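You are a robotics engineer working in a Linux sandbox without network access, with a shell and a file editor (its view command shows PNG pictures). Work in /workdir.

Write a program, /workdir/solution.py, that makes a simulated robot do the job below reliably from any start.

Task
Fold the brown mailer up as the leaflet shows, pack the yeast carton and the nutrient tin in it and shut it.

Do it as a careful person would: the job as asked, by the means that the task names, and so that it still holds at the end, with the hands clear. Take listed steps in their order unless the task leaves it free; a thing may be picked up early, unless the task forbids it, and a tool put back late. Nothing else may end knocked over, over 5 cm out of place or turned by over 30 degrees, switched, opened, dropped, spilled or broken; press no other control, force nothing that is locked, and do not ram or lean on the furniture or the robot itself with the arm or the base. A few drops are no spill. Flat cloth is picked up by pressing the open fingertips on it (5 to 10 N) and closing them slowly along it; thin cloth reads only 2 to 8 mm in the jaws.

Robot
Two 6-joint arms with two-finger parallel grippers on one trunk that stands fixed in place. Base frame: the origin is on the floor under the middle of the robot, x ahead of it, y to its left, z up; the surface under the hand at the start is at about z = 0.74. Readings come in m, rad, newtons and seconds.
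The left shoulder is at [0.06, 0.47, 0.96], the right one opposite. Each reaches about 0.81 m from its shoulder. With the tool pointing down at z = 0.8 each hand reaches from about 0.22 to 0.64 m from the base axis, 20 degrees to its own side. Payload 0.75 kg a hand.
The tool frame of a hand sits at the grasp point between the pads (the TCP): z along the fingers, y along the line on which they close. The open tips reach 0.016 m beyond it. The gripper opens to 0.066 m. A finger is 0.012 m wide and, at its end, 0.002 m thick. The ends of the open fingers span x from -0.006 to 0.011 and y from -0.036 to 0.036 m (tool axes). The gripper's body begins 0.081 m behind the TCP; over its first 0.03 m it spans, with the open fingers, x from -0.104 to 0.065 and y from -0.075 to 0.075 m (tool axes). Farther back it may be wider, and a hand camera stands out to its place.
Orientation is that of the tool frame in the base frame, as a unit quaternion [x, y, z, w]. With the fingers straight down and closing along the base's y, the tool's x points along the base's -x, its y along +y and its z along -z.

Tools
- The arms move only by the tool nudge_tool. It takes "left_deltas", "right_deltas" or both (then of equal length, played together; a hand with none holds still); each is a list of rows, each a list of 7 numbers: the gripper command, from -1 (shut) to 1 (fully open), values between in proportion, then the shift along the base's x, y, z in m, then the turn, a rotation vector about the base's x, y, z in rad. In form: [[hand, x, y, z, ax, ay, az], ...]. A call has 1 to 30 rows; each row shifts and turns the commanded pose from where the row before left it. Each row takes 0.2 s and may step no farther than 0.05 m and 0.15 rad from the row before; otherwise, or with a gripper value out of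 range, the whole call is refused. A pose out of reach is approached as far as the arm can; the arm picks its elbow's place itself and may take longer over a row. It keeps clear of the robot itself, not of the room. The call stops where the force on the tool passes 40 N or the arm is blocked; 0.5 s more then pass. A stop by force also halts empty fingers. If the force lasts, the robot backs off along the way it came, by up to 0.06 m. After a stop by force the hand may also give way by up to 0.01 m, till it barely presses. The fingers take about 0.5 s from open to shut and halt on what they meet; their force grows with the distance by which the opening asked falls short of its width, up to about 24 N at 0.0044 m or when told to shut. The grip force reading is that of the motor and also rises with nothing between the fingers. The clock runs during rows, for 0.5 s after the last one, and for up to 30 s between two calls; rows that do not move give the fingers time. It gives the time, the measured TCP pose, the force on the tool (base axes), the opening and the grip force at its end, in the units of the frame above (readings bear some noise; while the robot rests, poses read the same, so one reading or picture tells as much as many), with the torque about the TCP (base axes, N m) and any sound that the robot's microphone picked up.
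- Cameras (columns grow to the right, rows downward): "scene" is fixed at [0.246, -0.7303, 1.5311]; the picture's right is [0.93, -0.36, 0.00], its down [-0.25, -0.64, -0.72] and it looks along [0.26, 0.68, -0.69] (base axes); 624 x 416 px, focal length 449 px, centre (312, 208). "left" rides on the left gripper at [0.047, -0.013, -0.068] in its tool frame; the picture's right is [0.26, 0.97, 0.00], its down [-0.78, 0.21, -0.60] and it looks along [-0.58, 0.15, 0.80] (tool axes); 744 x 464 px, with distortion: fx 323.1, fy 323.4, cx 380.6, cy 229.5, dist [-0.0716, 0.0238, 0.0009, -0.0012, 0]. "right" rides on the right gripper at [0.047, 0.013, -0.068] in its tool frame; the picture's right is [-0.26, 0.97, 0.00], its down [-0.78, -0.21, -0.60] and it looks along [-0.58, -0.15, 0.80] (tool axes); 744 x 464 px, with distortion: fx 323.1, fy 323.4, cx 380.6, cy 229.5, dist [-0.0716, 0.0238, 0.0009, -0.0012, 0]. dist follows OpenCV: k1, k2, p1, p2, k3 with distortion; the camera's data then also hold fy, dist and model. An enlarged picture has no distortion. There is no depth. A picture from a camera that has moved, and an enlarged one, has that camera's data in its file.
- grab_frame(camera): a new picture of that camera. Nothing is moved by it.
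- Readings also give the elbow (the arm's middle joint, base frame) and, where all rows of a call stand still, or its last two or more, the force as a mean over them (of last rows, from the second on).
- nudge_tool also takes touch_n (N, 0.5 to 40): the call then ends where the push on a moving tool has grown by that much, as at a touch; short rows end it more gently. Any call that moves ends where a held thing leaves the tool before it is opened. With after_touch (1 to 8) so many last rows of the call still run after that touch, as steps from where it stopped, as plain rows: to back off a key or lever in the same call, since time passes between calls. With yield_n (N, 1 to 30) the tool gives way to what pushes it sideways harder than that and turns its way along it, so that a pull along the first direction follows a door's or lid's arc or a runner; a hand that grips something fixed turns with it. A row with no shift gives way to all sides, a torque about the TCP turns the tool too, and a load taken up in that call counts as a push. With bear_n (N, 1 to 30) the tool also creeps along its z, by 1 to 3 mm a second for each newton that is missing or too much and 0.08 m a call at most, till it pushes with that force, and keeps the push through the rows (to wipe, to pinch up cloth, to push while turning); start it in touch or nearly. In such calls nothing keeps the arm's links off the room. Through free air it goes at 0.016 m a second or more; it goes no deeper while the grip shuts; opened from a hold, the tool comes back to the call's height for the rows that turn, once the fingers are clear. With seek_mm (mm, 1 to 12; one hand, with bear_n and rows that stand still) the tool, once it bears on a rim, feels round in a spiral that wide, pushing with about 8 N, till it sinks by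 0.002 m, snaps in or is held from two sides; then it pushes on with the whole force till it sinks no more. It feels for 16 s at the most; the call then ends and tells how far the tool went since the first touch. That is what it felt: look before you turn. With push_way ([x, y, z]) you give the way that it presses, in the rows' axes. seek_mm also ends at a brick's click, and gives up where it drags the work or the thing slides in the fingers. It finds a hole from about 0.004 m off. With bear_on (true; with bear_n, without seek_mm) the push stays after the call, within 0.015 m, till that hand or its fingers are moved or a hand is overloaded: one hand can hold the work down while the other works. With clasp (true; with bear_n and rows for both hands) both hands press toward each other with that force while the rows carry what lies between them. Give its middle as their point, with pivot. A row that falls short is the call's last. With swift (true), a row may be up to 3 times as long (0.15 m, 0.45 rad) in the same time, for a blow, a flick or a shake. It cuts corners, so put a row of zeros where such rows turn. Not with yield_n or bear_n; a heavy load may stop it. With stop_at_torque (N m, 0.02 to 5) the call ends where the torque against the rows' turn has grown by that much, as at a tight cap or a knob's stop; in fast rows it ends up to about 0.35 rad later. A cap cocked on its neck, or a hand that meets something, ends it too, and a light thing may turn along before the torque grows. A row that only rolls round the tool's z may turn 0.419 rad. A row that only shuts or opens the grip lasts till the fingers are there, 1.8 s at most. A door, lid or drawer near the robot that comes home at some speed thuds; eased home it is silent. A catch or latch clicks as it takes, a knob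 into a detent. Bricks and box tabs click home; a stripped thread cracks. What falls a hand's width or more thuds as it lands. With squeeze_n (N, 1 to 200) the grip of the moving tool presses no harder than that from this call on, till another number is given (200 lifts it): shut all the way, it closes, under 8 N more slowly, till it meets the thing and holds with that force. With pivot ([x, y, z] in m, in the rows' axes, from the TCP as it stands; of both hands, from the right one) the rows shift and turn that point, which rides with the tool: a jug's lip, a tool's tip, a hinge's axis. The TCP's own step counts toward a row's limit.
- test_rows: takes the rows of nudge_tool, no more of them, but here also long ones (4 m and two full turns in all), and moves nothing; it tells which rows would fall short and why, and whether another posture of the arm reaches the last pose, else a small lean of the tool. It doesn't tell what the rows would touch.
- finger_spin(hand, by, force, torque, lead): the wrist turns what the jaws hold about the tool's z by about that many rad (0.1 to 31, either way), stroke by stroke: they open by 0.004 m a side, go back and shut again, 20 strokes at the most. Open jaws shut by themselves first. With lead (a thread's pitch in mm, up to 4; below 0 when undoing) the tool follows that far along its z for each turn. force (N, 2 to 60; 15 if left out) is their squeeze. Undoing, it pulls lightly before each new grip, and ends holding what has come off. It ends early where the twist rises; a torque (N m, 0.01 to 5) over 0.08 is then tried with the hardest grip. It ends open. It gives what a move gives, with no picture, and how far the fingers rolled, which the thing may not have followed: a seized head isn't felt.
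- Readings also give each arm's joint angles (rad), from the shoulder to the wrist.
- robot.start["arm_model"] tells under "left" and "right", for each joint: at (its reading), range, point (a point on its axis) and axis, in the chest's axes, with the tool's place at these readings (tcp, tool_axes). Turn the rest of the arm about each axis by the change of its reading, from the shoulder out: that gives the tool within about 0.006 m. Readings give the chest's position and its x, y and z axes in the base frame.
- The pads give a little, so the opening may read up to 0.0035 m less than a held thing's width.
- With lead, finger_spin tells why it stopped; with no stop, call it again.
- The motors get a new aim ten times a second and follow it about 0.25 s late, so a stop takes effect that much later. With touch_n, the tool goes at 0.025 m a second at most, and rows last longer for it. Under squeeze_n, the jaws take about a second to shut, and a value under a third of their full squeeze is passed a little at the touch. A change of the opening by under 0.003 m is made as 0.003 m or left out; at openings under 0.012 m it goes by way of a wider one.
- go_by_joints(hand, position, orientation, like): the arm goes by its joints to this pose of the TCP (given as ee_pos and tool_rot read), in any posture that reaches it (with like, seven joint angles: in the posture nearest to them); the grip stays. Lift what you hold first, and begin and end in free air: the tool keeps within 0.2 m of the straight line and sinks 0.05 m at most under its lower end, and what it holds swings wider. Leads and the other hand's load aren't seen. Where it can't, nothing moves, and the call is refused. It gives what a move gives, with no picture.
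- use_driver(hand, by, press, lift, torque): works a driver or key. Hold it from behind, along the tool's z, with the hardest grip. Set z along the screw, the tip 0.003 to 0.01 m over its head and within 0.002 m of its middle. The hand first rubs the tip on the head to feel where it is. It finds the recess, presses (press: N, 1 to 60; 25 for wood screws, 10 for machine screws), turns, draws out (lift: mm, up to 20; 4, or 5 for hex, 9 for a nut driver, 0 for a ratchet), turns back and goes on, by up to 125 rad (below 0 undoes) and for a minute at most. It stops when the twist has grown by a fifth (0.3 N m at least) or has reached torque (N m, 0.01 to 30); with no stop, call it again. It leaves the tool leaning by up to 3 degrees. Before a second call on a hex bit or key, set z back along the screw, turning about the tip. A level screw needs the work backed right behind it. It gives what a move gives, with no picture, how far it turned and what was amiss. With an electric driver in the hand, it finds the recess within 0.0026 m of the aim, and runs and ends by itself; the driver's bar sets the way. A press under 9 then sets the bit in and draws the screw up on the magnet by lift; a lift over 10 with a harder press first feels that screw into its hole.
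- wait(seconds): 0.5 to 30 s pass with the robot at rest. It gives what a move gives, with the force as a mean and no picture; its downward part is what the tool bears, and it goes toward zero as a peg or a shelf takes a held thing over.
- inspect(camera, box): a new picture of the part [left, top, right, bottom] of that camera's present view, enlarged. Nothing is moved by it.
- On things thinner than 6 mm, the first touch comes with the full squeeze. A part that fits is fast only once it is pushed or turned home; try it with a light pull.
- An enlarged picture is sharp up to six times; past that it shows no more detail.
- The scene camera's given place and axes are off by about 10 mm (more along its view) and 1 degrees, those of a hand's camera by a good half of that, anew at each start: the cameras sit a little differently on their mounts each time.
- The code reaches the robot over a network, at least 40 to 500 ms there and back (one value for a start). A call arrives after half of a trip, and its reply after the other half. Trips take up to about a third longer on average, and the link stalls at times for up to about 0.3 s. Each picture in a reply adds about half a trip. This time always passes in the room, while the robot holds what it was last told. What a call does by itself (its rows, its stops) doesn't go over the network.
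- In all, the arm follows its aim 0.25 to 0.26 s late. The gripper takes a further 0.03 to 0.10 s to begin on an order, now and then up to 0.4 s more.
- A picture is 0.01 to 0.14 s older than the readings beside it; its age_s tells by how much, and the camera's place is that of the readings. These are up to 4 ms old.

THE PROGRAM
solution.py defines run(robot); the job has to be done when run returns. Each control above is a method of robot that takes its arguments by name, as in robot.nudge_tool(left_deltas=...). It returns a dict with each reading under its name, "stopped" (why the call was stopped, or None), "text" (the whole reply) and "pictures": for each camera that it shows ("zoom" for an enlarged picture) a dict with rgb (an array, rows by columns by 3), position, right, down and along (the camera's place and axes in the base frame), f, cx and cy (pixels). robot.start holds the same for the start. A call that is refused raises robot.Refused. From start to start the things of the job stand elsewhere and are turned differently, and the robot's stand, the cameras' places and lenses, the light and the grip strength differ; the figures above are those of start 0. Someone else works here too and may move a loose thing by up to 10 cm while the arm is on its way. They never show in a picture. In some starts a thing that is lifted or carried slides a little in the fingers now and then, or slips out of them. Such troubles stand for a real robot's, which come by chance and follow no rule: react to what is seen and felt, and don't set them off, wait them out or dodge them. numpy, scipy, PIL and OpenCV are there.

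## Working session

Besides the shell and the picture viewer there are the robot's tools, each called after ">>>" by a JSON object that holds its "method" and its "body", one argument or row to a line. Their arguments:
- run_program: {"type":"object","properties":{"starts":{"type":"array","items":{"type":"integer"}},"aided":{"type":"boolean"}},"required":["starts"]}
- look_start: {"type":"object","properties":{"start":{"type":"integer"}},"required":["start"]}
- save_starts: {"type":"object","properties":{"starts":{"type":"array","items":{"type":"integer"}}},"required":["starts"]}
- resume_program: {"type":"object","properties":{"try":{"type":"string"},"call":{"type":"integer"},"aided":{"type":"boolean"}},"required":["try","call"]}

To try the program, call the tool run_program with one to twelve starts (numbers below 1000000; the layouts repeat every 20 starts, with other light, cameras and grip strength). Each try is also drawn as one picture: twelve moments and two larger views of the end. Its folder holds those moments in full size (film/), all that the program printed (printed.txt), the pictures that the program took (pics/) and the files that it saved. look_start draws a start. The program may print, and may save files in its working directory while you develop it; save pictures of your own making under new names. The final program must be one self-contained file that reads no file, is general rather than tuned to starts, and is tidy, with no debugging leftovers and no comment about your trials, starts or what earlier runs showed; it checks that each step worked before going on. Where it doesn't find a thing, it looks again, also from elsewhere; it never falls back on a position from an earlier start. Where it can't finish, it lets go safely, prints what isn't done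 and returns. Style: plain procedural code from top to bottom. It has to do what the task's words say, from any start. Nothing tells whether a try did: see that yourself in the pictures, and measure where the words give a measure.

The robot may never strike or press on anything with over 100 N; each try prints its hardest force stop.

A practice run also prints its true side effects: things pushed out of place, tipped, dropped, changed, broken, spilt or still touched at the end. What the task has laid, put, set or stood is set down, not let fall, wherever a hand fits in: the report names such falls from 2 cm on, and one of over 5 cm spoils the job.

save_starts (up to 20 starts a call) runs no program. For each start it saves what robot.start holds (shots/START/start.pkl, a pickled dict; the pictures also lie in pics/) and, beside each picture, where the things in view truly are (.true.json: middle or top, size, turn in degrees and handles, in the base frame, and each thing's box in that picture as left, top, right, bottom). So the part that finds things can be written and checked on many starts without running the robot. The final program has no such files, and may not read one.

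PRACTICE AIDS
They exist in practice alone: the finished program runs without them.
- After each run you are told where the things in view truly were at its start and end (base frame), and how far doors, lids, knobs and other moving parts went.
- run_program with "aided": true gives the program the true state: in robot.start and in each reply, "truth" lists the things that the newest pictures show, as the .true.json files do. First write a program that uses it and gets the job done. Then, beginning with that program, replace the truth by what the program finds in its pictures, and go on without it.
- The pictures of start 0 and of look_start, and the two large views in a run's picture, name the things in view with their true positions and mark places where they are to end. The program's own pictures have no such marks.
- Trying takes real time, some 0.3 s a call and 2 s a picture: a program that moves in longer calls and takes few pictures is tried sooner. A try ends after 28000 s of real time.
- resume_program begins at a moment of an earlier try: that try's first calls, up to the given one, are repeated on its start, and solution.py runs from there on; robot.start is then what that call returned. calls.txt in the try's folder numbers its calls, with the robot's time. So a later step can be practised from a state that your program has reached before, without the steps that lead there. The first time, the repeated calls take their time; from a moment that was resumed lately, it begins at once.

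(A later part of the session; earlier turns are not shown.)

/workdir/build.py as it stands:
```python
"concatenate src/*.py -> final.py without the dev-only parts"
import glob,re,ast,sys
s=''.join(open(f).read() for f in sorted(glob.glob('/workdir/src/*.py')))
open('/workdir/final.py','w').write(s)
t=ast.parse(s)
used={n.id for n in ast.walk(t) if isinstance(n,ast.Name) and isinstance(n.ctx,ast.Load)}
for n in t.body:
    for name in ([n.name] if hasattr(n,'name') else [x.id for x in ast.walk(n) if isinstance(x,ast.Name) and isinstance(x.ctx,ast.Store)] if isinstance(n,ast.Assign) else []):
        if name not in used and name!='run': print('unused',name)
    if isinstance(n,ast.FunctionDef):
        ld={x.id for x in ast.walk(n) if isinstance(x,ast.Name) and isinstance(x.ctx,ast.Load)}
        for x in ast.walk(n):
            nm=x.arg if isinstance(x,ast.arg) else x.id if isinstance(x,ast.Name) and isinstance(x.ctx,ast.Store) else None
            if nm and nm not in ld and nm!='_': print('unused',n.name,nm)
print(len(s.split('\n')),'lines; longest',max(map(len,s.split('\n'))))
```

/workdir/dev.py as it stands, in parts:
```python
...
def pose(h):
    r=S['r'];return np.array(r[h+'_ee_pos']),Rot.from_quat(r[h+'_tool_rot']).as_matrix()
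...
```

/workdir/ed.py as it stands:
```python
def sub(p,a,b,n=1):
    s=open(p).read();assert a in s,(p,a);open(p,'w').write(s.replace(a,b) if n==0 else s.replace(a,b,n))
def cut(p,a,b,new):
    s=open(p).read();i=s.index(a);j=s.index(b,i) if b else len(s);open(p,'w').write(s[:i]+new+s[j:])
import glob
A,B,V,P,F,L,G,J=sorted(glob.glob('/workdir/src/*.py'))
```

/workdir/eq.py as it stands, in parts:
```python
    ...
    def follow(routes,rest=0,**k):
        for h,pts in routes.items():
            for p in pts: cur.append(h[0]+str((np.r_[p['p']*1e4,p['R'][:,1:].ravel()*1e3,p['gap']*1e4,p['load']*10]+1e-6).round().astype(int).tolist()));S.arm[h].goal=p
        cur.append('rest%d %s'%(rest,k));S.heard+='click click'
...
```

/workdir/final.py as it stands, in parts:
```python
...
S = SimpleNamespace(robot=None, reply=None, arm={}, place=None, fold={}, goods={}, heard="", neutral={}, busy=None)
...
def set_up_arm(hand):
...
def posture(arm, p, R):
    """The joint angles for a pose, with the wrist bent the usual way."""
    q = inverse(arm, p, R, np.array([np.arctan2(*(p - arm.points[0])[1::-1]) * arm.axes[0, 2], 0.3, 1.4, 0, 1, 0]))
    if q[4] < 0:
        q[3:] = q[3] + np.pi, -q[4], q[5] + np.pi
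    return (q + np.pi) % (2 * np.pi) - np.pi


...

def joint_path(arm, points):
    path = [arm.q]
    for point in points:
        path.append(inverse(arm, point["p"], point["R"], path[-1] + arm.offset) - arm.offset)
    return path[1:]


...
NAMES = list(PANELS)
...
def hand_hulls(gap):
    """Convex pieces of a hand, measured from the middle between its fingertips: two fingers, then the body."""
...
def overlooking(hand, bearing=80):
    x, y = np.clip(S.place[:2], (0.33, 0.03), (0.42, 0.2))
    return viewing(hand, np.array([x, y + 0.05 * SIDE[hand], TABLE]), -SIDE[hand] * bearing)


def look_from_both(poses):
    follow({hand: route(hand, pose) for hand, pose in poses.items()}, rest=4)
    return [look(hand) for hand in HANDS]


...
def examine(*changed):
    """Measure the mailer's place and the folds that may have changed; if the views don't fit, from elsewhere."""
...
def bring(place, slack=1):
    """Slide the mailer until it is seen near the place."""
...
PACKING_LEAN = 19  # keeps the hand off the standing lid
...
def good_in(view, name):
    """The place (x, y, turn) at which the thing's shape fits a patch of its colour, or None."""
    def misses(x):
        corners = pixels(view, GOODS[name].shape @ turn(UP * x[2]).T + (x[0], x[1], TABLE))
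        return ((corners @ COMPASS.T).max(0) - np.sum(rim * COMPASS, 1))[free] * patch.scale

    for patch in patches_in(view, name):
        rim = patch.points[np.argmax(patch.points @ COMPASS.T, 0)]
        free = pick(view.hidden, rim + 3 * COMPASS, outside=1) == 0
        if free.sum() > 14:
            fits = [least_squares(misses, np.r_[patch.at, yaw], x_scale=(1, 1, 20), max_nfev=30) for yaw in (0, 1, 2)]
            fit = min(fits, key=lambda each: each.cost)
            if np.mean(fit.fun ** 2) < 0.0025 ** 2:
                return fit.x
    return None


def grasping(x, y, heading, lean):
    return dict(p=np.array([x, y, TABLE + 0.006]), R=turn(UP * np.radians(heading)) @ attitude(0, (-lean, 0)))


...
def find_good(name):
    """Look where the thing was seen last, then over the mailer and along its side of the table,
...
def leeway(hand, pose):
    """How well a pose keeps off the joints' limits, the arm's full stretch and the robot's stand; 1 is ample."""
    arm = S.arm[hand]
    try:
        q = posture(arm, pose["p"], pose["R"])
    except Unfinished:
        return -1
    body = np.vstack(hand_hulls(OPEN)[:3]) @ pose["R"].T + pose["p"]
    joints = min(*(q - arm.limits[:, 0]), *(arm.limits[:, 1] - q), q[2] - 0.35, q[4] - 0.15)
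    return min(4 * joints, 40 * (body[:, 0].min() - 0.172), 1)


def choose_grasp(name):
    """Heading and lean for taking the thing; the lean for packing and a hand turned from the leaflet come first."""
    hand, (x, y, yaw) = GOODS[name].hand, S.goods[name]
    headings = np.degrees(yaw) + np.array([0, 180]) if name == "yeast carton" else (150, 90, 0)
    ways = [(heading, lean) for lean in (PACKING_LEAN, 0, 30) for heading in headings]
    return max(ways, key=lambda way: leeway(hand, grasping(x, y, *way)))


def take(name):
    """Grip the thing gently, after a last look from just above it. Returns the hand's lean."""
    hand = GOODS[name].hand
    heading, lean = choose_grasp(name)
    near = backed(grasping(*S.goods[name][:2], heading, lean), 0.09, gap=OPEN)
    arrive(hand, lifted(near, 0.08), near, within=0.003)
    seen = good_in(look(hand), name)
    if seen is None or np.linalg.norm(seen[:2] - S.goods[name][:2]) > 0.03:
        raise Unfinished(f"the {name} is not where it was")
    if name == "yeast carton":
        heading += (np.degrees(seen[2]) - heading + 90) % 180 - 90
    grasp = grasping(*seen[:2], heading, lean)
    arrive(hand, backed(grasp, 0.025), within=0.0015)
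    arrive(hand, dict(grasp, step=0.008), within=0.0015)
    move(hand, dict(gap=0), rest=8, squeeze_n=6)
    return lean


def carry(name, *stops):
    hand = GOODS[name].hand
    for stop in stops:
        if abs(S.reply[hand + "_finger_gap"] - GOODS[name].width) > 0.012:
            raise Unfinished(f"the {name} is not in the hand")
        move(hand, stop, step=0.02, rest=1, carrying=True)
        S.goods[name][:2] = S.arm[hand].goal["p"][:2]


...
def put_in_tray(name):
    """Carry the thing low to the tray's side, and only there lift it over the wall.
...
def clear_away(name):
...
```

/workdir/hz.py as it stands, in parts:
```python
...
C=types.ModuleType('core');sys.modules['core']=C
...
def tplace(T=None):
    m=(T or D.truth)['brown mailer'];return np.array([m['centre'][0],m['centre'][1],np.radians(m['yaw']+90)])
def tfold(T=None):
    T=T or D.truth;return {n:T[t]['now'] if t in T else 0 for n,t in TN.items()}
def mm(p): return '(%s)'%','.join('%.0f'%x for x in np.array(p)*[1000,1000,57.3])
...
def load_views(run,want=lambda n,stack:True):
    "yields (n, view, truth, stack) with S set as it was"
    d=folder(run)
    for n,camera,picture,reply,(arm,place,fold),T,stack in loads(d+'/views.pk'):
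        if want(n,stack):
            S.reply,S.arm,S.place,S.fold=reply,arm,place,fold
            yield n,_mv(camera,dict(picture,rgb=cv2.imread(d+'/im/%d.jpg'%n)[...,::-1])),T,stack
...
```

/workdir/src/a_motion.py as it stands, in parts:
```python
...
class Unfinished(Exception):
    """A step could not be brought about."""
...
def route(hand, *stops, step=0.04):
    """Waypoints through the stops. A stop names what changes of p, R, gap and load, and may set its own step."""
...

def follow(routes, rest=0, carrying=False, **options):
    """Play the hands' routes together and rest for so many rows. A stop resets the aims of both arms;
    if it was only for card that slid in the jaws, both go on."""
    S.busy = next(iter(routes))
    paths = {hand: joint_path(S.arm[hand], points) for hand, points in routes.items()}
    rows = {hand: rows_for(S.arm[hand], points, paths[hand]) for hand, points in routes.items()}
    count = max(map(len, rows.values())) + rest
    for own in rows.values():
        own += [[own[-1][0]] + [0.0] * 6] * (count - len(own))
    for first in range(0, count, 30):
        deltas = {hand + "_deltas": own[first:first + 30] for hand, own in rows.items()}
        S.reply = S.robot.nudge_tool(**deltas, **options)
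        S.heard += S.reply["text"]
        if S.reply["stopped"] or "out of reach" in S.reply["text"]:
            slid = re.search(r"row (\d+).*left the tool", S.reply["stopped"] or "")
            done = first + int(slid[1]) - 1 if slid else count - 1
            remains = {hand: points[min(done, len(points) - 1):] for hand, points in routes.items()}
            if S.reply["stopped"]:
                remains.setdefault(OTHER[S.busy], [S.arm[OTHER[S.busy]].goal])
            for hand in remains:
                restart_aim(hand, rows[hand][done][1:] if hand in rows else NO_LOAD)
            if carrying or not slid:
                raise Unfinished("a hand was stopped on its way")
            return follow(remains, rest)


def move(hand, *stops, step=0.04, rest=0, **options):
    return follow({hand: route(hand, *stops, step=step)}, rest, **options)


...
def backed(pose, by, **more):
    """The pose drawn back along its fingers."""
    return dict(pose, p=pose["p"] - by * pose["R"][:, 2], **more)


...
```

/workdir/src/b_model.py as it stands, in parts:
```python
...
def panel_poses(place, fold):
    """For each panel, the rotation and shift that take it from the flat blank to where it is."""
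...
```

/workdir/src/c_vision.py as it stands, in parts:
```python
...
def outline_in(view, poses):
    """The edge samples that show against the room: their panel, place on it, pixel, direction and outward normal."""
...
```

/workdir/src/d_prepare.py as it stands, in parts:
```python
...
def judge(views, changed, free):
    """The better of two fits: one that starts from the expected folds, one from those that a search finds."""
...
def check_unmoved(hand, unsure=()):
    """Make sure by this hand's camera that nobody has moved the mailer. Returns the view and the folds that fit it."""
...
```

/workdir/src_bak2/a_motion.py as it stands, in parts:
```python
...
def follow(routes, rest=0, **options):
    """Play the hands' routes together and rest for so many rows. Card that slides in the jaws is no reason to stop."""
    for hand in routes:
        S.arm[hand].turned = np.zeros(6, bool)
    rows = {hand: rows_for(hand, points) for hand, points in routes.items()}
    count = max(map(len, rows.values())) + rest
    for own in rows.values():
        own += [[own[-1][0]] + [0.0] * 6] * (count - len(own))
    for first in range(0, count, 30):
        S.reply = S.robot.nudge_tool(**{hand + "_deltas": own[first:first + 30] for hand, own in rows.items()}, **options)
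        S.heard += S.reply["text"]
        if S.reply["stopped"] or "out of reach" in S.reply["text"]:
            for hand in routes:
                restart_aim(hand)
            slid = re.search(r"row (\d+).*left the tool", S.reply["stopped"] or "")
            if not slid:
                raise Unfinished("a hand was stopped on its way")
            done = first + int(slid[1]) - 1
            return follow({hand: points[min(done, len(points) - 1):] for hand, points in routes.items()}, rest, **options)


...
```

```bash
cd /workdir && cat > /tmp/e.py <<'E'
from ed import *
sub(G,"        if free.sum() > 14:","        if free.sum() >= 12:")
sub(G,"""    near = backed(grasping(*S.goods[name][:2], heading, lean), 0.09, gap=OPEN)
""","""    in_view = S.goods[name][:2] - 0.014 * np.array([cos(heading), sin(heading)])
    near = backed(grasping(*in_view, heading, lean), 0.09, gap=OPEN)
""")
sub(G,"""        move(hand, stop, step=0.02, rest=1, carrying=True)""","""        move(hand, stop, step=0.02, rest=1, least_gap=GOODS[name].width - 0.008)""")
sub(A,"""def follow(routes, rest=0, carrying=False, **options):
    \"\"\"Play the hands' routes together and rest for so many rows. A stop resets the aims of both arms;
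    if it was only for card that slid in the jaws, both go on.\"\"\"""","""def follow(routes, rest=0, least_gap=-1, **options):
    \"\"\"Play the hands' routes together and rest for so many rows. A stop resets the aims of both arms. If it was
    only for something that slid in the jaws, and these have not closed to under least_gap, both go on.\"\"\"""")
sub(A,"""            if carrying or not slid:
                raise Unfinished("a hand was stopped on its way")
            return follow(remains, rest)""","""            if not slid:
                raise Unfinished("a hand was stopped on its way")
            if S.reply[S.busy + "_finger_gap"] < least_gap:
                raise Unfinished("the load slipped out of the hand")
            return follow(remains, rest, least_gap)""")
E
python3 - < /tmp/e.py; cat eq.py; cat src/f_lid.py
```

```text
"eq.py old new: compare the waypoints of all steps without vision"
import sys,pickle,types,numpy as np,difflib
def trace(f):
    M=types.ModuleType('m');exec(open(f).read(),M.__dict__);S=M.S;out={};cur=[]
    S.reply=dict(pickle.load(open('shots/0/start.pkl','rb')));S.place=M.NEAR_PLACE+(0.02,-0.1,0.3);S.fold=dict.fromkeys(M.NAMES[1:],0.0)
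    for h in M.HANDS: M.set_up_arm(h);S.arm[h].goal=M.overlooking(h);S.reply[h+'_finger_gap']=0.05
    def follow(routes,rest=0,**k):
        for h,pts in routes.items():
            for p in pts: cur.append(h[0]+str((np.r_[p['p']*1e4,p['R'][:,1:].ravel()*1e3,p['gap']*1e4,p['load']*10]+1e-6).round().astype(int).tolist()));S.arm[h].goal=p
        cur.append('rest%d %s'%(rest,k));S.heard+='click click'
    M.follow=follow
    for n in 'settle glance check_unmoved examine'.split(): setattr(M,n,lambda *a,n=n,**k:cur.append(n+str([x for x in a if x!={}])+str(k)))
    M.true_pose=lambda h:(S.arm[h].goal['p']-(0,0,1e-3),S.arm[h].goal['R'])
    M.look=lambda c:None;M.good_in=lambda v,n:S.goods[n];S.goods={'yeast carton':np.array([.37,.45,.3]),'nutrient tin':np.array([.32,-.33,0])}
    M.fold_tray();[M.put_in_tray(n) for n in M.GOODS];M.close_mailer();M.locate_blank=lambda:0;M.fit_arms=lambda v:1;M.calibrate_arms()
    return cur
a,b=trace(sys.argv[1]),trace(sys.argv[2]);print(len(a),len(b))
for op,i,j,k,l in difflib.SequenceMatcher(None,a,b,autojunk=False).get_opcodes():
    if op!='equal': print(op,i,j-i,l-k,[x[:1]+x[-26:] for x in a[i:j]][:2],'=>',[x[:1]+x[-26:] for x in b[k:l]][:2])


# ---------------------------------------------------------------- the lid

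def straighten_lid(hand):
    """Bend the lid back with the shut fingers, so that its wing no longer hangs over the side."""
    R = grip_pose(-SIDE[hand] * 90, (30, 0))

    def posed(angle, clear=0.004):
        axes, t = panel_pose("lid", {"lid": angle})
        return dict(p=axes @ (0.225, SIDE[hand] * 0.055, clear) + t, R=R, gap=0)

    before = posed(S.fold["lid"], 0.025)
    arrive(hand, backed(before, 0.08), before, within=0.003)
    work(hand, *map(posed, np.linspace(S.fold["lid"], -0.6 * S.fold["lid"] - 6, 14)), rest=15)
    work(hand, dict(before, step=0.01), backed(before, 0.08))
    S.fold["lid"] = 2


def fold_wing(hand):
    """Pinch a wing and turn it square to the lid, then push it on with the outer finger, so that it rests square."""
    s, wing, top = SIDE[hand], hand + " wing", 160
    grip = (0.193, s * 0.118), 180 + s * 25, -s
    pinch(hand, wing, *grip, {"lid": 4}, gap=0.045)
    lid = S.fold["lid"]
    move(hand, *[pinching(wing, {wing: angle, "lid": slant}, *grip)
                 for angle, slant in np.linspace((S.fold[wing], lid), (92, max(lid, 9)), 16)])
    R = S.arm[hand].goal["R"]

    def pushed(angle, gap=0.04):
        folds = {wing: angle, "lid": lid + 12 * min(0, cos(angle))}
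        axes, t = panel_pose(wing, folds)
        inward = box_axes() @ (0.006 * min(0, cos(angle)), -s * gap / 2, 0)
        return dict(p=axes @ np.r_[grip[0], -BOARD / 2] + t + inward, R=R, gap=gap)

    move(hand, dict(gap=0.012), pushed(92))
    work(hand, *map(pushed, np.linspace(92, top, 12)), rest=18)
    work(hand, *map(pushed, np.linspace(top, 75, 9)))
    free = backed(S.arm[hand].goal, 0.05, step=0.02)
    move(hand, free, dict(p=free["p"] + box_axes() @ (-0.03, s * 0.06, 0.03)))
    S.fold.update({wing: sprung(top), "lid": lid})


def crease_tuck(hand):
    """Pinch the tuck flap and turn it square to the lid."""
    grip = (0.2544, SIDE[hand] * 0.02), 180, -SIDE[hand]
    pinch(hand, "tuck", *grip, {"lid": 4})
    lid = S.fold["lid"]
    work(hand, *[dict(pinching("tuck", {"tuck": angle, "lid": lid - 0.03 * angle}, *grip), load=pressing(2))
                 for angle in np.linspace(0, 88, 20)], rest=15)
    work(hand, *[pinching("tuck", {"tuck": angle}, *grip) for angle in np.linspace(88, 42, 8)])
    unpinch(hand, 0.05)
    S.fold.update(tuck=42, lid=lid)


def hold_ridge(hand):
    """Press the tray on the table from outside: one fingertip on top of a side wall, the other against its face."""
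    s = SIDE[hand]
    down = dict(p=spot(-0.025, s * 0.091, 0.0575), R=grip_pose(0, (0, -s * 60)), gap=0.012)
    beside = down["p"] + box_axes() @ (0, s * 0.012, 0.005)
    move(hand, backed(dict(down, p=beside), 0.07), rest=2)
    check_unmoved(hand)
    arrive(hand, dict(p=beside, step=0.02))
    move(hand, dict(p=down["p"] + 0.005 * UP, step=0.004), dict(down, step=0.003), dict(load=pressing(4)), rest=1)
    if np.linalg.norm(true_pose(hand)[0] - down["p"]) > 0.006:
        raise Unfinished("the hand did not settle on the side wall")
    bear_down(hand, 15)


def straddling(hand, lid, tuck, lean, force):
    """The pose with one fingertip on the tuck flap, pushing toward the lid's crease, and the other at the lid."""
    folds = {"lid": lid, "tuck": tuck}
    (axes, t), (lid_axes, lid_t) = panel_pose("tuck", folds), panel_pose("lid", folds)
    R, across = grip_pose(-SIDE[hand] * 90, (lean, 0)), box_axes() @ (cos(lean), 0, sin(lean))
    front = axes @ (np.interp(lid, (30, 66), (0.2814, 0.2774)), SIDE[hand] * 0.02, -BOARD / 2) + t
    strut = lid_axes @ (0.1228, SIDE[hand] * 0.02, 0) + lid_t - front
    inward = lid_axes[:, 2]
    gap = ((lid_t - front) @ inward - BOARD / 2) / (across @ inward) + np.interp(lid, (10, 24), (0.012, 0.001))
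    on_tuck = pushing(force * strut / np.linalg.norm(strut), -across * gap / 2)
    behind = pushing(np.interp(lid, (20, 30), (0, 1.5)) * inward, across * gap / 2)
    return dict(p=front + across * gap / 2, R=R, gap=gap, load=on_tuck + behind)


def on_lid(hand, lid, force, lean=12, gap=OPEN):
    """The pose with the rear fingertip pressing on the lid."""
    axes, t = panel_pose("lid", {"lid": lid})
    p = axes @ (0.205, SIDE[hand] * 0.02, -BOARD / 2) + t - box_axes() @ (cos(lean), 0, sin(lean)) * gap / 2
    return dict(p=p, R=grip_pose(-SIDE[hand] * 90, (lean, 0)), gap=gap, load=pressing(force))


def lead_lid(hand):
    """One fingertip folds the tuck flap and leads it inside the front wall, the other pushes the lid down after it."""
    lid, tuck = S.fold["lid"], S.fold["tuck"]
    first = straddling(hand, lid, tuck - 6, 10, 0)
    arrive(hand, backed(first, 0.045), backed(first, 0.004), within=0.0015)
    # Row number, the lid's and the tuck flap's folds, the hand's lean and its force.
    keys = np.array([(0, lid, tuck - 6, 10, 0), (3, lid, tuck + 10, 8, 3), (12, lid + 2, 80, 4, 4),
                     (20, max(lid + 4, 22), 100, 0, 4), (30, 44, 110, 6, 3), (35, 54, 114, 14, 3),
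                     (39, 62, 115, 19, 3), (43, 69, 113, 22, 3), (44, 70, 112, 22, 3)])
    trail = np.zeros(3)
    for leg in (keys[:5], keys[4:6], keys[5:7], keys[6:8], keys[7:]):
        poses = [straddling(hand, *key[1:]) for key in between(leg, 1)[1:]]
        work(hand, *[dict(pose, p=pose["p"] + trail) for pose in poses], rest=1)
        trail = np.clip(trail + 0.7 * (poses[-1]["p"] - true_pose(hand)[0]), -0.01, 0.01)
    sinking = [on_lid(hand, angle, 3) for angle in np.linspace(77, 91, 6)]
    work(hand, dict(on_lid(hand, 73, 2, 20, 0.064), step=0.005), *sinking, on_lid(hand, 91, 6), rest=3)


def press_lid(hand):
    """Press the lid home, and again harder if the fingertip's height tells that it is not down yet."""
    for force in (7, 13):
        move(hand, dict(on_lid(hand, 92, force), step=0.005), rest=12)
        if true_pose(hand)[0][2] < S.arm[hand].goal["p"][2]:
            break
    let_go(hand)
    S.fold.update({"lid": 90, "tuck": 90, "left wing": 90, "right wing": 90})
```

```bash
cd /workdir && python3 build.py && cat > t30.py <<'E'
"Monte Carlo of reach for unseen layouts"
import sys,pickle,types,numpy as np,traceback,collections
M=types.ModuleType('m');exec(compile(open('final.py').read(),'final.py','exec'),M.__dict__);S=M.S
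np.set_printoptions(precision=3,suppress=True,linewidth=170)
rng=np.random.default_rng(int(sys.argv[1]));N=int(sys.argv[2]);what=sys.argv[3]
start=pickle.load(open('shots/0/start.pkl','rb'))
bad=[]
def follow(routes,rest=0,**k):
    S.busy=next(iter(routes))
    for h,pts in routes.items():
        arm=S.arm[h]
        for p,q in zip(pts,M.joint_path(arm,pts)):
            m=np.minimum(q-arm.limits[:,0],arm.limits[:,1]-q)
            where=[f.name for f in traceback.extract_stack() if f.filename=='final.py' and f.name not in('move','arrive','follow')][-2:] if m.min()<0 or q[2]<0.2 or abs(q[4])<0.08 or p['p'][0]<0.3 else ''
            if m.min()<0: bad.append(('lim%d'%m.argmin(),*where))
            if q[2]<0.2: bad.append(('stretch',*where))
            if abs(q[4])<0.08: bad.append(('wrist',*where))
            body=np.vstack(M.hand_hulls(p['gap'])[:3])@p['R'].T+p['p']
            if ((body[:,0]<0.172)&(body[:,2]<0.85)).any(): bad.append(('keepout',*where))
            arm.q,arm.goal=q,p
M.follow=follow
for n in 'settle glance check_unmoved'.split(): setattr(M,n,lambda *a,**k:0)
M.examine=lambda *a:M.look_from_both({h:M.overlooking(h) for h in M.HANDS})
M.look=lambda c:None;M.good_in=lambda v,n:S.goods[n].copy();M.patches_in=lambda v,n:[]
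M.attempt=lambda f,*a:f(*a)
tot=collections.Counter()
for i in range(N):
    S.reply=dict(start);S.fold=dict.fromkeys(M.NAMES[1:],0.0);S.place=M.NEAR_PLACE
    for h in M.HANDS:
        M.set_up_arm(h);a=S.arm[h];a.goal=M.overlooking(h);a.q=M.posture(a,a.goal['p'],a.goal['R']);S.reply[h+'_finger_gap']=0.05
        a.offset=rng.normal(size=6)*[.02,.004,.005,.055,.03,.035]
    S.goods={'yeast carton':rng.uniform((.27,.18,-3.14),(.59,.46,3.14)),'nutrient tin':rng.uniform((.2,-.43,0),(.52,-.15,0))}
    g0={k:v.copy() for k,v in S.goods.items()};bad.clear()
    try:
        if what=='slide':
            S.place=g0=rng.uniform((.255,-.11,-.8),(.38,.13,.8));M.bring(M.NEAR_PLACE)
        else:
            n=[k for k in M.GOODS if what in k][0];g0=g0[n]
            M.clear_away(n);M.examine();S.place=M.MID_PLACE;M.find_good(n);M.put_in_tray(n)
    except M.Unfinished as e: bad.append((str(e),*[f.name for f in traceback.extract_tb(e.__traceback__) if f.name not in('move','arrive','follow','inverse','joint_path')][-2:]))
    if bad:
        tot['any']+=1;tot.update(set(bad))
        if tot['any']<14: print(g0,*set(bad))
print(what,N,tot)
E
(python3 t30.py 1 150 carton; python3 t30.py 1 60 slide) > /tmp/o1 2>&1 &
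python3 t30.py 1 150 tin > /tmp/o2 2>&1; wait; cat /tmp/o1 /tmp/o2
```

```text
1685 lines; longest 120
[ 0.585  0.181 -0.843] ('lim5', 'put_aside', 'carry') ('lim5', 'move_aside', 'take') ('lim5', 'put_down', 'carry')
[0.56  0.421 2.648] ('lim5', 'put_aside', 'carry') ('lim5', 'move_aside', 'take') ('lim5', 'put_down', 'carry')
[0.563 0.192 2.364] ('lim5', 'put_aside', 'carry') ('lim5', 'move_aside', 'take') ('lim5', 'put_down', 'carry')
[ 0.581  0.368 -0.717] ('lim5', 'put_aside', 'carry') ('lim5', 'move_aside', 'take') ('lim5', 'put_down', 'carry')
[0.547 0.379 2.585] ('lim5', 'put_aside', 'carry') ('lim5', 'move_aside', 'take') ('lim5', 'put_down', 'carry')
[0.533 0.233 2.285] ('lim5', 'put_aside', 'carry') ('lim5', 'move_aside', 'take') ('lim5', 'put_down', 'carry')
carton 150 Counter({'any': 6, ('lim5', 'put_aside', 'carry'): 6, ('lim5', 'move_aside', 'take'): 6, ('lim5', 'put_down', 'carry'): 6})
slide 60 Counter()
tin 150 Counter()
```

```bash
cd /workdir && cat > /tmp/e.py <<'E'
from ed import *
sub(G,"for lean in (PACKING_LEAN, 0, 30) for","for lean in (PACKING_LEAN, 0, 30, -20) for")
E
python3 - < /tmp/e.py; python3 build.py; python3 t30.py 1 300 carton > /tmp/o1 2>&1 &
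python3 t30.py 2 300 carton > /tmp/o2 2>&1; wait; cat /tmp/o1 /tmp/o2
```

```text
1685 lines; longest 120
[ 0.585  0.181 -0.843] ('lim5', 'put_down', 'carry') ('lim5', 'put_aside', 'carry') ('lim5', 'move_aside', 'take')
[0.56  0.421 2.648] ('lim5', 'put_down', 'carry') ('lim5', 'put_aside', 'carry') ('lim5', 'move_aside', 'take')
[0.563 0.192 2.364] ('lim5', 'put_down', 'carry') ('lim5', 'put_aside', 'carry') ('lim5', 'move_aside', 'take')
[ 0.581  0.368 -0.717] ('lim5', 'put_down', 'carry') ('lim5', 'put_aside', 'carry') ('lim5', 'move_aside', 'take')
[0.547 0.379 2.585] ('lim5', 'put_down', 'carry') ('lim5', 'put_aside', 'carry') ('lim5', 'move_aside', 'take')
[0.533 0.233 2.285] ('lim5', 'put_down', 'carry') ('lim5', 'put_aside', 'carry') ('lim5', 'move_aside', 'take')
[ 0.572  0.314 -0.606] ('lim5', 'put_down', 'carry') ('lim5', 'put_aside', 'carry') ('lim5', 'move_aside', 'take')
[0.574 0.452 2.512] ('lim5', 'put_in_tray', 'take') ('lim5', 'put_in_tray', 'carry')
[ 0.471  0.196 -0.781] ('lim5', 'put_down', 'carry') ('lim5', 'put_aside', 'carry') ('lim5', 'move_aside', 'take')
carton 300 Counter({'any': 9, ('lim5', 'put_down', 'carry'): 8, ('lim5', 'put_aside', 'carry'): 8, ('lim5', 'move_aside', 'take'): 8, ('lim5', 'put_in_tray', 'take'): 1, ('lim5', 'put_in_tray', 'carry'): 1})
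[ 0.489  0.202 -0.824] ('lim5', 'put_aside', 'carry') ('lim5', 'put_down', 'carry') ('lim5', 'move_aside', 'take')
[0.565 0.275 2.493] ('lim5', 'put_aside', 'carry') ('lim5', 'put_down', 'carry') ('lim5', 'move_aside', 'take')
[ 0.578  0.43  -0.84 ] ('lim5', 'put_aside', 'carry') ('lim5', 'put_down', 'carry') ('lim5', 'move_aside', 'take')
[0.538 0.25  2.382] ('lim5', 'put_aside', 'carry') ('lim5', 'put_down', 'carry') ('lim5', 'move_aside', 'take')
[0.487 0.222 2.339] ('lim5', 'put_aside', 'carry') ('lim5', 'put_down', 'carry') ('lim5', 'move_aside', 'take')
[ 0.569  0.415 -0.457] ('lim5', 'put_aside', 'carry') ('lim5', 'put_down', 'carry') ('lim5', 'move_aside', 'take')
[0.471 0.284 2.256] ('lim5', 'put_aside', 'carry') ('lim5', 'put_down', 'carry') ('lim5', 'move_aside', 'take')
[0.587 0.245 2.268] ('lim5', 'put_aside', 'carry') ('lim5', 'put_down', 'carry') ('lim5', 'move_aside', 'take')
[0.555 0.451 2.525] ('lim5', 'put_in_tray', 'take') ('lim5', 'put_in_tray', 'carry')
carton 300 Counter({'any': 9, ('lim5', 'put_aside', 'carry'): 8, ('lim5', 'put_down', 'carry'): 8, ('lim5', 'move_aside', 'take'): 8, ('lim5', 'put_in_tray', 'take'): 1, ('lim5', 'put_in_tray', 'carry'): 1})
```

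```bash
cd /workdir && cat > t31.py <<'E'
"how many survey views see enough rim, over random places of the blank"
from hz import *
rng=np.random.default_rng(0)
vs=[v for n,v,T,st in load_views('64.111',lambda n,s:6<n<=24)]
low=[]
for i in range(300):
    place=rng.uniform((.255,-.11,-.8),(.38,.13,.8))
    poses=panel_poses(place,S.fold)
    c=np.array([len(outline_in(v,poses)[0]) for v in vs])
    fourth=min(np.sort(c[::2])[2],np.sort(c[1::2])[2])
    low.append(fourth)
    if fourth<150: print(mm(place),c[::2],c[1::2])
print(np.percentile(low,[0,1,5,25,50]))
E
python3 t31.py
```

```text
[190. 209. 215. 248. 273.]
```

```bash
cd /workdir && cat > /tmp/e.py <<'E'
from ed import *
sub(G,"""        q = posture(arm, pose["p"], pose["R"])""","""        q = joint_path(arm, route(hand, backed(pose, 0.09), pose))[-1]""")
E
python3 - < /tmp/e.py; python3 build.py; python3 t30.py 1 300 carton > /tmp/o1 2>&1 &
(python3 t30.py 2 150 carton;python3 t30.py 2 100 tin) > /tmp/o2 2>&1; wait; cat /tmp/o1 /tmp/o2
```

```text
1685 lines; longest 120
carton 300 Counter()
carton 150 Counter()
tin 100 Counter()
```

```bash
cd /workdir && cat > t32.py <<'E'
"does examine / check_unmoved cope with a moved mailer?"
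from hz import *
rng=np.random.default_rng(int(sys.argv[1]))
for run in sys.argv[2:]:
    S.neutral.clear();pair=[];out=[];out2=[]
    for n,v,T,st in load_views(run,lambda n,s:n<7 or 'examine' in s or 'check_unmoved' in s):
        if n<7: continue
        a=rng.uniform(0,6.28);d=rng.uniform(.04,.1);off=np.array([d*np.cos(a),d*np.sin(a),rng.uniform(-.3,.3)])
        if 'check_unmoved' in st:
            S.place=S.place+off;C.look=lambda c:v
            try: C.check_unmoved(v.camera);out2.append('#%d%s:%s'%(n,st[-4] if st[-3]=='glance' else st[-3],mm(off)))
            except Unfinished: out2.append('.')
            continue
        pair.append(v)
        if len(pair)==2:
            S.fold=tfold(T);S.place=S.place+off
            f=judge(pair,[],["front", "back", "lid"] if S.fold["left inner"] < 80 else ["lid"])
            e=f.place-tplace(T);ok=f.count>60 and f.share>0.56
            out.append('.' if ok and np.abs(e[:2]).max()<0.013 else '#%d%s%s%.2f'%(n,'WRONG' if ok else '',mm(off),f.share))
            pair=[]
    print(run,*out);print('   undetected',*out2)
E
python3 t32.py 1 64.102 64.110 > /tmp/o1 2>&1 &
python3 t32.py 2 64.117 64.33 > /tmp/o2 2>&1; wait; cat /tmp/o1 /tmp/o2
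```

```text
64.102 . . . . . . . . . . . . . . . . . . . . . . . . . . .
   undetected . . . . . . . . . . . . . . . . . . . . . . . . . . . . . . . . . . . . . . . . . .
64.110 . . . . . . . . . . . . . . . . . . . . . . . . .
   undetected . . . . . . . #146lever:(-6,57,11) . . #197pinch:(21,-37,11) . . . . . #252push:(26,-63,-8) . . . . . . . . . . . . . . . . . . . . . .
64.117 . . . . . . . . . . . . . . . . . . . . . . . .
   undetected . . . . . . #146hold:(33,-61,7) . #168hold:(-74,65,3) . . . . . . . . . . . . . . . . . . . . . . . . . . . #603pinch:(-52,-81,-5) .
64.33 . . . . . . . . . . . . . . . . . . . . . . . . . . .
   undetected . . . . . . . . . #160hold:(-34,52,-9) . . . . . . . . . . . . . #332hold:(-3,56,-1) . . . . . . . . . . . . #574pinch:(-26,-50,15) . . . #621pinch:(-49,-6,6) .
```

```bash
cd /workdir && cat batch_stub.py; cp batch_stub.py solution.py; df -h /workdir | tail -1
```

```text
import sys; sys.path.insert(0,'/workdir')
from hz import *
@guarded
def run(robot):
    C.run(start(robot))
/dev/vda        252G  7.1G   75G   9% /
```

>>> {"method": "run_program", "body": {
  "starts": [120,121,122,123,124,125,126,127,129,132,134,136],
  "aided": true
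}}

```text
start 120: the program ran to its end; ended at 1458 s after 639 calls; force stops 0; side effects: none; picture: runs/065_start120/film.png
truly, at the start (base frame, m): brown mailer middle [0.336, 0.055, 0.741], turned -100.0 degrees; yeast carton middle [0.536, 0.36, 0.749], turned -179.0 degrees; brown mailer inside top [0.34, 0.054, 0.743], turned -100.0 degrees; nutrient tin middle [0.466, -0.263, 0.749], turned 156.0 degrees; brown mailer right outer wall middle [0.314, -0.067, 0.741], turned to 0.0 degrees (shut 90.0, open 0.0); brown mailer right wall top middle [0.309, -0.101, 0.741], turned to 0.0 degrees (shut 90.0, open 0.0); brown mailer right front ear middle [0.226, -0.045, 0.741], turned to -0.0 degrees (shut 90.0, open 0.0); brown mailer right inner wall middle [0.303, -0.134, 0.741], turned to 0.0 degrees (shut 90.0, open 0.0); brown mailer right back ear middle [0.405, -0.076, 0.741], turned to 0.0 degrees (shut 90.0, open 0.0); brown mailer front wall middle [0.245, 0.071, 0.741], turned to 0.0 degrees (shut 90.0, open 0.0); brown mailer back wall middle [0.427, 0.039, 0.741], turned to -0.0 degrees (shut 90.0, open 0.0); brown mailer left wall top middle [0.363, 0.21, 0.741], turned to 0.0 degrees (shut 90.0, open 0.0); brown mailer left inner wall middle [0.369, 0.243, 0.741], turned to 0.0 degrees (shut 90.0, open 0.0); brown mailer left outer wall middle [0.357, 0.177, 0.741], turned to 0.0 degrees (shut 90.0, open 0.0); brown mailer left front ear middle [0.267, 0.186, 0.741], turned to -0.0 degrees (shut 90.0, open 0.0); brown mailer left back ear middle [0.445, 0.155, 0.741], turned to 0.0 degrees (shut 90.0, open 0.0)
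truly, at the end (base frame, m): brown mailer right wall top middle [0.351, -0.009, 0.802], turned to 94.1 degrees (shut 90.0, open 0.0); brown mailer left wall top middle [0.348, 0.171, 0.802], turned to 93.7 degrees (shut 90.0, open 0.0); brown mailer right lid wing middle [0.351, -0.001, 0.779], turned to 89.6 degrees (shut 90.0, open 0.0); brown mailer right outer wall middle [0.351, -0.013, 0.772], turned to 89.6 degrees (shut 90.0, open 0.0); brown mailer left lid wing middle [0.348, 0.162, 0.779], turned to 91.3 degrees (shut 90.0, open 0.0); brown mailer left outer wall middle [0.348, 0.174, 0.772], turned to 89.6 degrees (shut 90.0, open 0.0); brown mailer right inner wall middle [0.351, -0.005, 0.772], turned to 85.2 degrees (shut 90.0, open 0.0); brown mailer left inner wall middle [0.348, 0.167, 0.772], turned to 85.6 degrees (shut 90.0, open 0.0); brown mailer lid middle [0.35, 0.081, 0.802], turned to 89.4 degrees (shut 90.0, open 0.0); brown mailer tuck flap middle [0.291, 0.08, 0.774], turned to 90.2 degrees (shut 90.0, open 0.0); brown mailer front wall middle [0.288, 0.08, 0.772], turned to 89.1 degrees (shut 90.0, open 0.0); brown mailer back wall middle [0.411, 0.082, 0.772], turned to 91.2 degrees (shut 90.0, open 0.0); mailer leaflet middle [0.655, -0.309, 0.873], turned -82.0 degrees
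truly, parts that move: brown mailer right outer wall turns from 90 (shut) to 0 (open) degrees: 0 at the start, -0.1 to 90.5 on the way, 89.6 at the end; brown mailer right wall top turns from 90 (shut) to 0 (open) degrees: 0 at the start, -0.2 to 99.2 on the way, 94.1 at the end; brown mailer right front ear turns from 90 (shut) to 0 (open) degrees: -0 at the start, -27.8 to 149 on the way, 89.5 at the end; brown mailer right inner wall turns from 90 (shut) to 0 (open) degrees: 0 at the start, 0 to 104.1 on the way, 85.2 at the end; brown mailer right back ear turns from 90 (shut) to 0 (open) degrees: 0 at the start, -5.5 to 144.4 on the way, 89.6 at the end; brown mailer front wall turns from 90 (shut) to 0 (open) degrees: 0 at the start, 0 to 148.4 on the way, 89.1 at the end; brown mailer back wall turns from 90 (shut) to 0 (open) degrees: -0 at the start, -0 to 91.2 on the way, 91.2 at the end; brown mailer left wall top turns from 90 (shut) to 0 (open) degrees: 0 at the start, 0 to 98.2 on the way, 93.7 at the end
Drawing back, as a hand was stopped on its way.
The mailer is folded, packed and shut.

start 121: the program ran to its end; ended at 1441 s after 606 calls; force stops 0; side effects: none; picture: runs/065_start121/film.png
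truly, at the start (base frame, m): brown mailer middle [0.279, -0.092, 0.741], turned -114.0 degrees; yeast carton middle [0.313, 0.242, 0.749], turned 77.0 degrees; brown mailer inside top [0.283, -0.094, 0.743], turned -114.0 degrees; nutrient tin middle [0.228, -0.406, 0.749], turned 31.0 degrees; brown mailer left wall top middle [0.345, 0.052, 0.741], turned to 0.0 degrees (shut 90.0, open 0.0); brown mailer left inner wall middle [0.359, 0.082, 0.741], turned to 0.0 degrees (shut 90.0, open 0.0); brown mailer left outer wall middle [0.331, 0.021, 0.741], turned to 0.0 degrees (shut 90.0, open 0.0); brown mailer left front ear middle [0.245, 0.052, 0.741], turned to -0.0 degrees (shut 90.0, open 0.0); brown mailer left back ear middle [0.411, -0.023, 0.741], turned to 0.0 degrees (shut 90.0, open 0.0); brown mailer right lid wing middle [0.403, -0.263, 0.741], turned to 0.0 degrees (shut 90.0, open 0.0); brown mailer front wall middle [0.196, -0.054, 0.741], turned to 0.0 degrees (shut 90.0, open 0.0); brown mailer back wall middle [0.363, -0.13, 0.741], turned to -0.0 degrees (shut 90.0, open 0.0); brown mailer left lid wing middle [0.49, -0.073, 0.741], turned to 0.0 degrees (shut 90.0, open 0.0); brown mailer right back ear middle [0.313, -0.236, 0.741], turned to 0.0 degrees (shut 90.0, open 0.0); brown mailer lid middle [0.445, -0.168, 0.741], turned to -0.0 degrees (shut 90.0, open 0.0); brown mailer tuck flap middle [0.524, -0.203, 0.741], turned to -0.0 degrees (shut 90.0, open 0.0)
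truly, at the end (base frame, m): brown mailer left wall top middle [0.356, 0.17, 0.802], turned to 93.3 degrees (shut 90.0, open 0.0); brown mailer right wall top middle [0.361, -0.011, 0.802], turned to 94.2 degrees (shut 90.0, open 0.0); brown mailer left outer wall middle [0.356, 0.173, 0.772], turned to 89.6 degrees (shut 90.0, open 0.0); brown mailer left lid wing middle [0.356, 0.161, 0.778], turned to 90.3 degrees (shut 90.0, open 0.0); brown mailer right outer wall middle [0.361, -0.014, 0.772], turned to 89.6 degrees (shut 90.0, open 0.0); brown mailer right lid wing middle [0.36, -0.003, 0.778], turned to 89.0 degrees (shut 90.0, open 0.0); brown mailer left inner wall middle [0.356, 0.166, 0.772], turned to 86.0 degrees (shut 90.0, open 0.0); brown mailer right inner wall middle [0.361, -0.007, 0.772], turned to 85.1 degrees (shut 90.0, open 0.0); brown mailer lid middle [0.358, 0.079, 0.8], turned to 91.0 degrees (shut 90.0, open 0.0); brown mailer front wall middle [0.296, 0.078, 0.772], turned to 89.2 degrees (shut 90.0, open 0.0); brown mailer tuck flap middle [0.299, 0.078, 0.771], turned to 88.6 degrees (shut 90.0, open 0.0); brown mailer back wall middle [0.419, 0.081, 0.772], turned to 91.2 degrees (shut 90.0, open 0.0)
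truly, parts that move: brown mailer left wall top turns from 90 (shut) to 0 (open) degrees: 0 at the start, 0 to 98.7 on the way, 93.3 at the end; brown mailer left inner wall turns from 90 (shut) to 0 (open) degrees: 0 at the start, 0 to 106.7 on the way, 86 at the end; brown mailer left outer wall turns from 90 (shut) to 0 (open) degrees: 0 at the start, -0.1 to 90.4 on the way, 89.6 at the end; brown mailer left front ear turns from 90 (shut) to 0 (open) degrees: -0 at the start, -22.8 to 148.1 on the way, 89.5 at the end; brown mailer left back ear turns from 90 (shut) to 0 (open) degrees: 0 at the start, -0.8 to 143.7 on the way, 89.6 at the end; brown mailer right lid wing turns from 90 (shut) to 0 (open) degrees: 0 at the start, 0 to 152.2 on the way, 89 at the end; brown mailer front wall turns from 90 (shut) to 0 (open) degrees: 0 at the start, 0 to 146.3 on the way, 89.2 at the end; brown mailer back wall turns from 90 (shut) to 0 (open) degrees: -0 at the start, -0 to 91.2 on the way, 91.2 at the end
The mailer is folded, packed and shut.

start 122: the program ran to its end; ended at 1454 s after 631 calls; force stops 0; side effects: none; picture: runs/065_start122/film.png
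truly, at the start (base frame, m): brown mailer middle [0.333, -0.048, 0.741], turned -52.0 degrees; yeast carton middle [0.574, 0.276, 0.749], turned -111.0 degrees; nutrient tin middle [0.333, -0.323, 0.749], turned 21.0 degrees; brown mailer right front ear middle [0.333, -0.196, 0.741], turned to -0.0 degrees (shut 90.0, open 0.0); brown mailer right wall top middle [0.429, -0.173, 0.741], turned to 0.0 degrees (shut 90.0, open 0.0); brown mailer right outer wall middle [0.409, -0.146, 0.741], turned to 0.0 degrees (shut 90.0, open 0.0); brown mailer right inner wall middle [0.45, -0.199, 0.741], turned to 0.0 degrees (shut 90.0, open 0.0); brown mailer left back ear middle [0.333, 0.1, 0.741], turned to 0.0 degrees (shut 90.0, open 0.0); brown mailer left lid wing middle [0.414, 0.147, 0.741], turned to 0.0 degrees (shut 90.0, open 0.0); brown mailer left outer wall middle [0.257, 0.05, 0.741], turned to 0.0 degrees (shut 90.0, open 0.0); brown mailer back wall middle [0.406, 0.008, 0.741], turned to -0.0 degrees (shut 90.0, open 0.0); brown mailer front wall middle [0.26, -0.104, 0.741], turned to 0.0 degrees (shut 90.0, open 0.0); brown mailer left wall top middle [0.236, 0.077, 0.741], turned to 0.0 degrees (shut 90.0, open 0.0); brown mailer right back ear middle [0.476, -0.085, 0.741], turned to 0.0 degrees (shut 90.0, open 0.0); brown mailer left inner wall middle [0.216, 0.104, 0.741], turned to 0.0 degrees (shut 90.0, open 0.0); brown mailer lid middle [0.477, 0.064, 0.741], turned to -0.0 degrees (shut 90.0, open 0.0)
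truly, at the end (base frame, m): brown mailer right wall top middle [0.355, -0.006, 0.802], turned to 94.2 degrees (shut 90.0, open 0.0); brown mailer left wall top middle [0.346, 0.174, 0.802], turned to 93.8 degrees (shut 90.0, open 0.0); brown mailer right lid wing middle [0.354, 0.002, 0.779], turned to 89.7 degrees (shut 90.0, open 0.0); brown mailer right outer wall middle [0.356, -0.009, 0.772], turned to 89.6 degrees (shut 90.0, open 0.0); brown mailer left lid wing middle [0.346, 0.166, 0.779], turned to 90.6 degrees (shut 90.0, open 0.0); brown mailer left outer wall middle [0.346, 0.178, 0.772], turned to 89.6 degrees (shut 90.0, open 0.0); brown mailer right inner wall middle [0.355, -0.002, 0.772], turned to 85.1 degrees (shut 90.0, open 0.0); brown mailer left inner wall middle [0.346, 0.171, 0.772], turned to 85.5 degrees (shut 90.0, open 0.0); brown mailer lid middle [0.351, 0.084, 0.802], turned to 89.4 degrees (shut 90.0, open 0.0); brown mailer tuck flap middle [0.292, 0.081, 0.774], turned to 90.2 degrees (shut 90.0, open 0.0); brown mailer front wall middle [0.289, 0.081, 0.772], turned to 89.1 degrees (shut 90.0, open 0.0); brown mailer back wall middle [0.411, 0.088, 0.772], turned to 91.3 degrees (shut 90.0, open 0.0); mailer leaflet middle [0.627, -0.412, 0.873], turned -83.0 degrees
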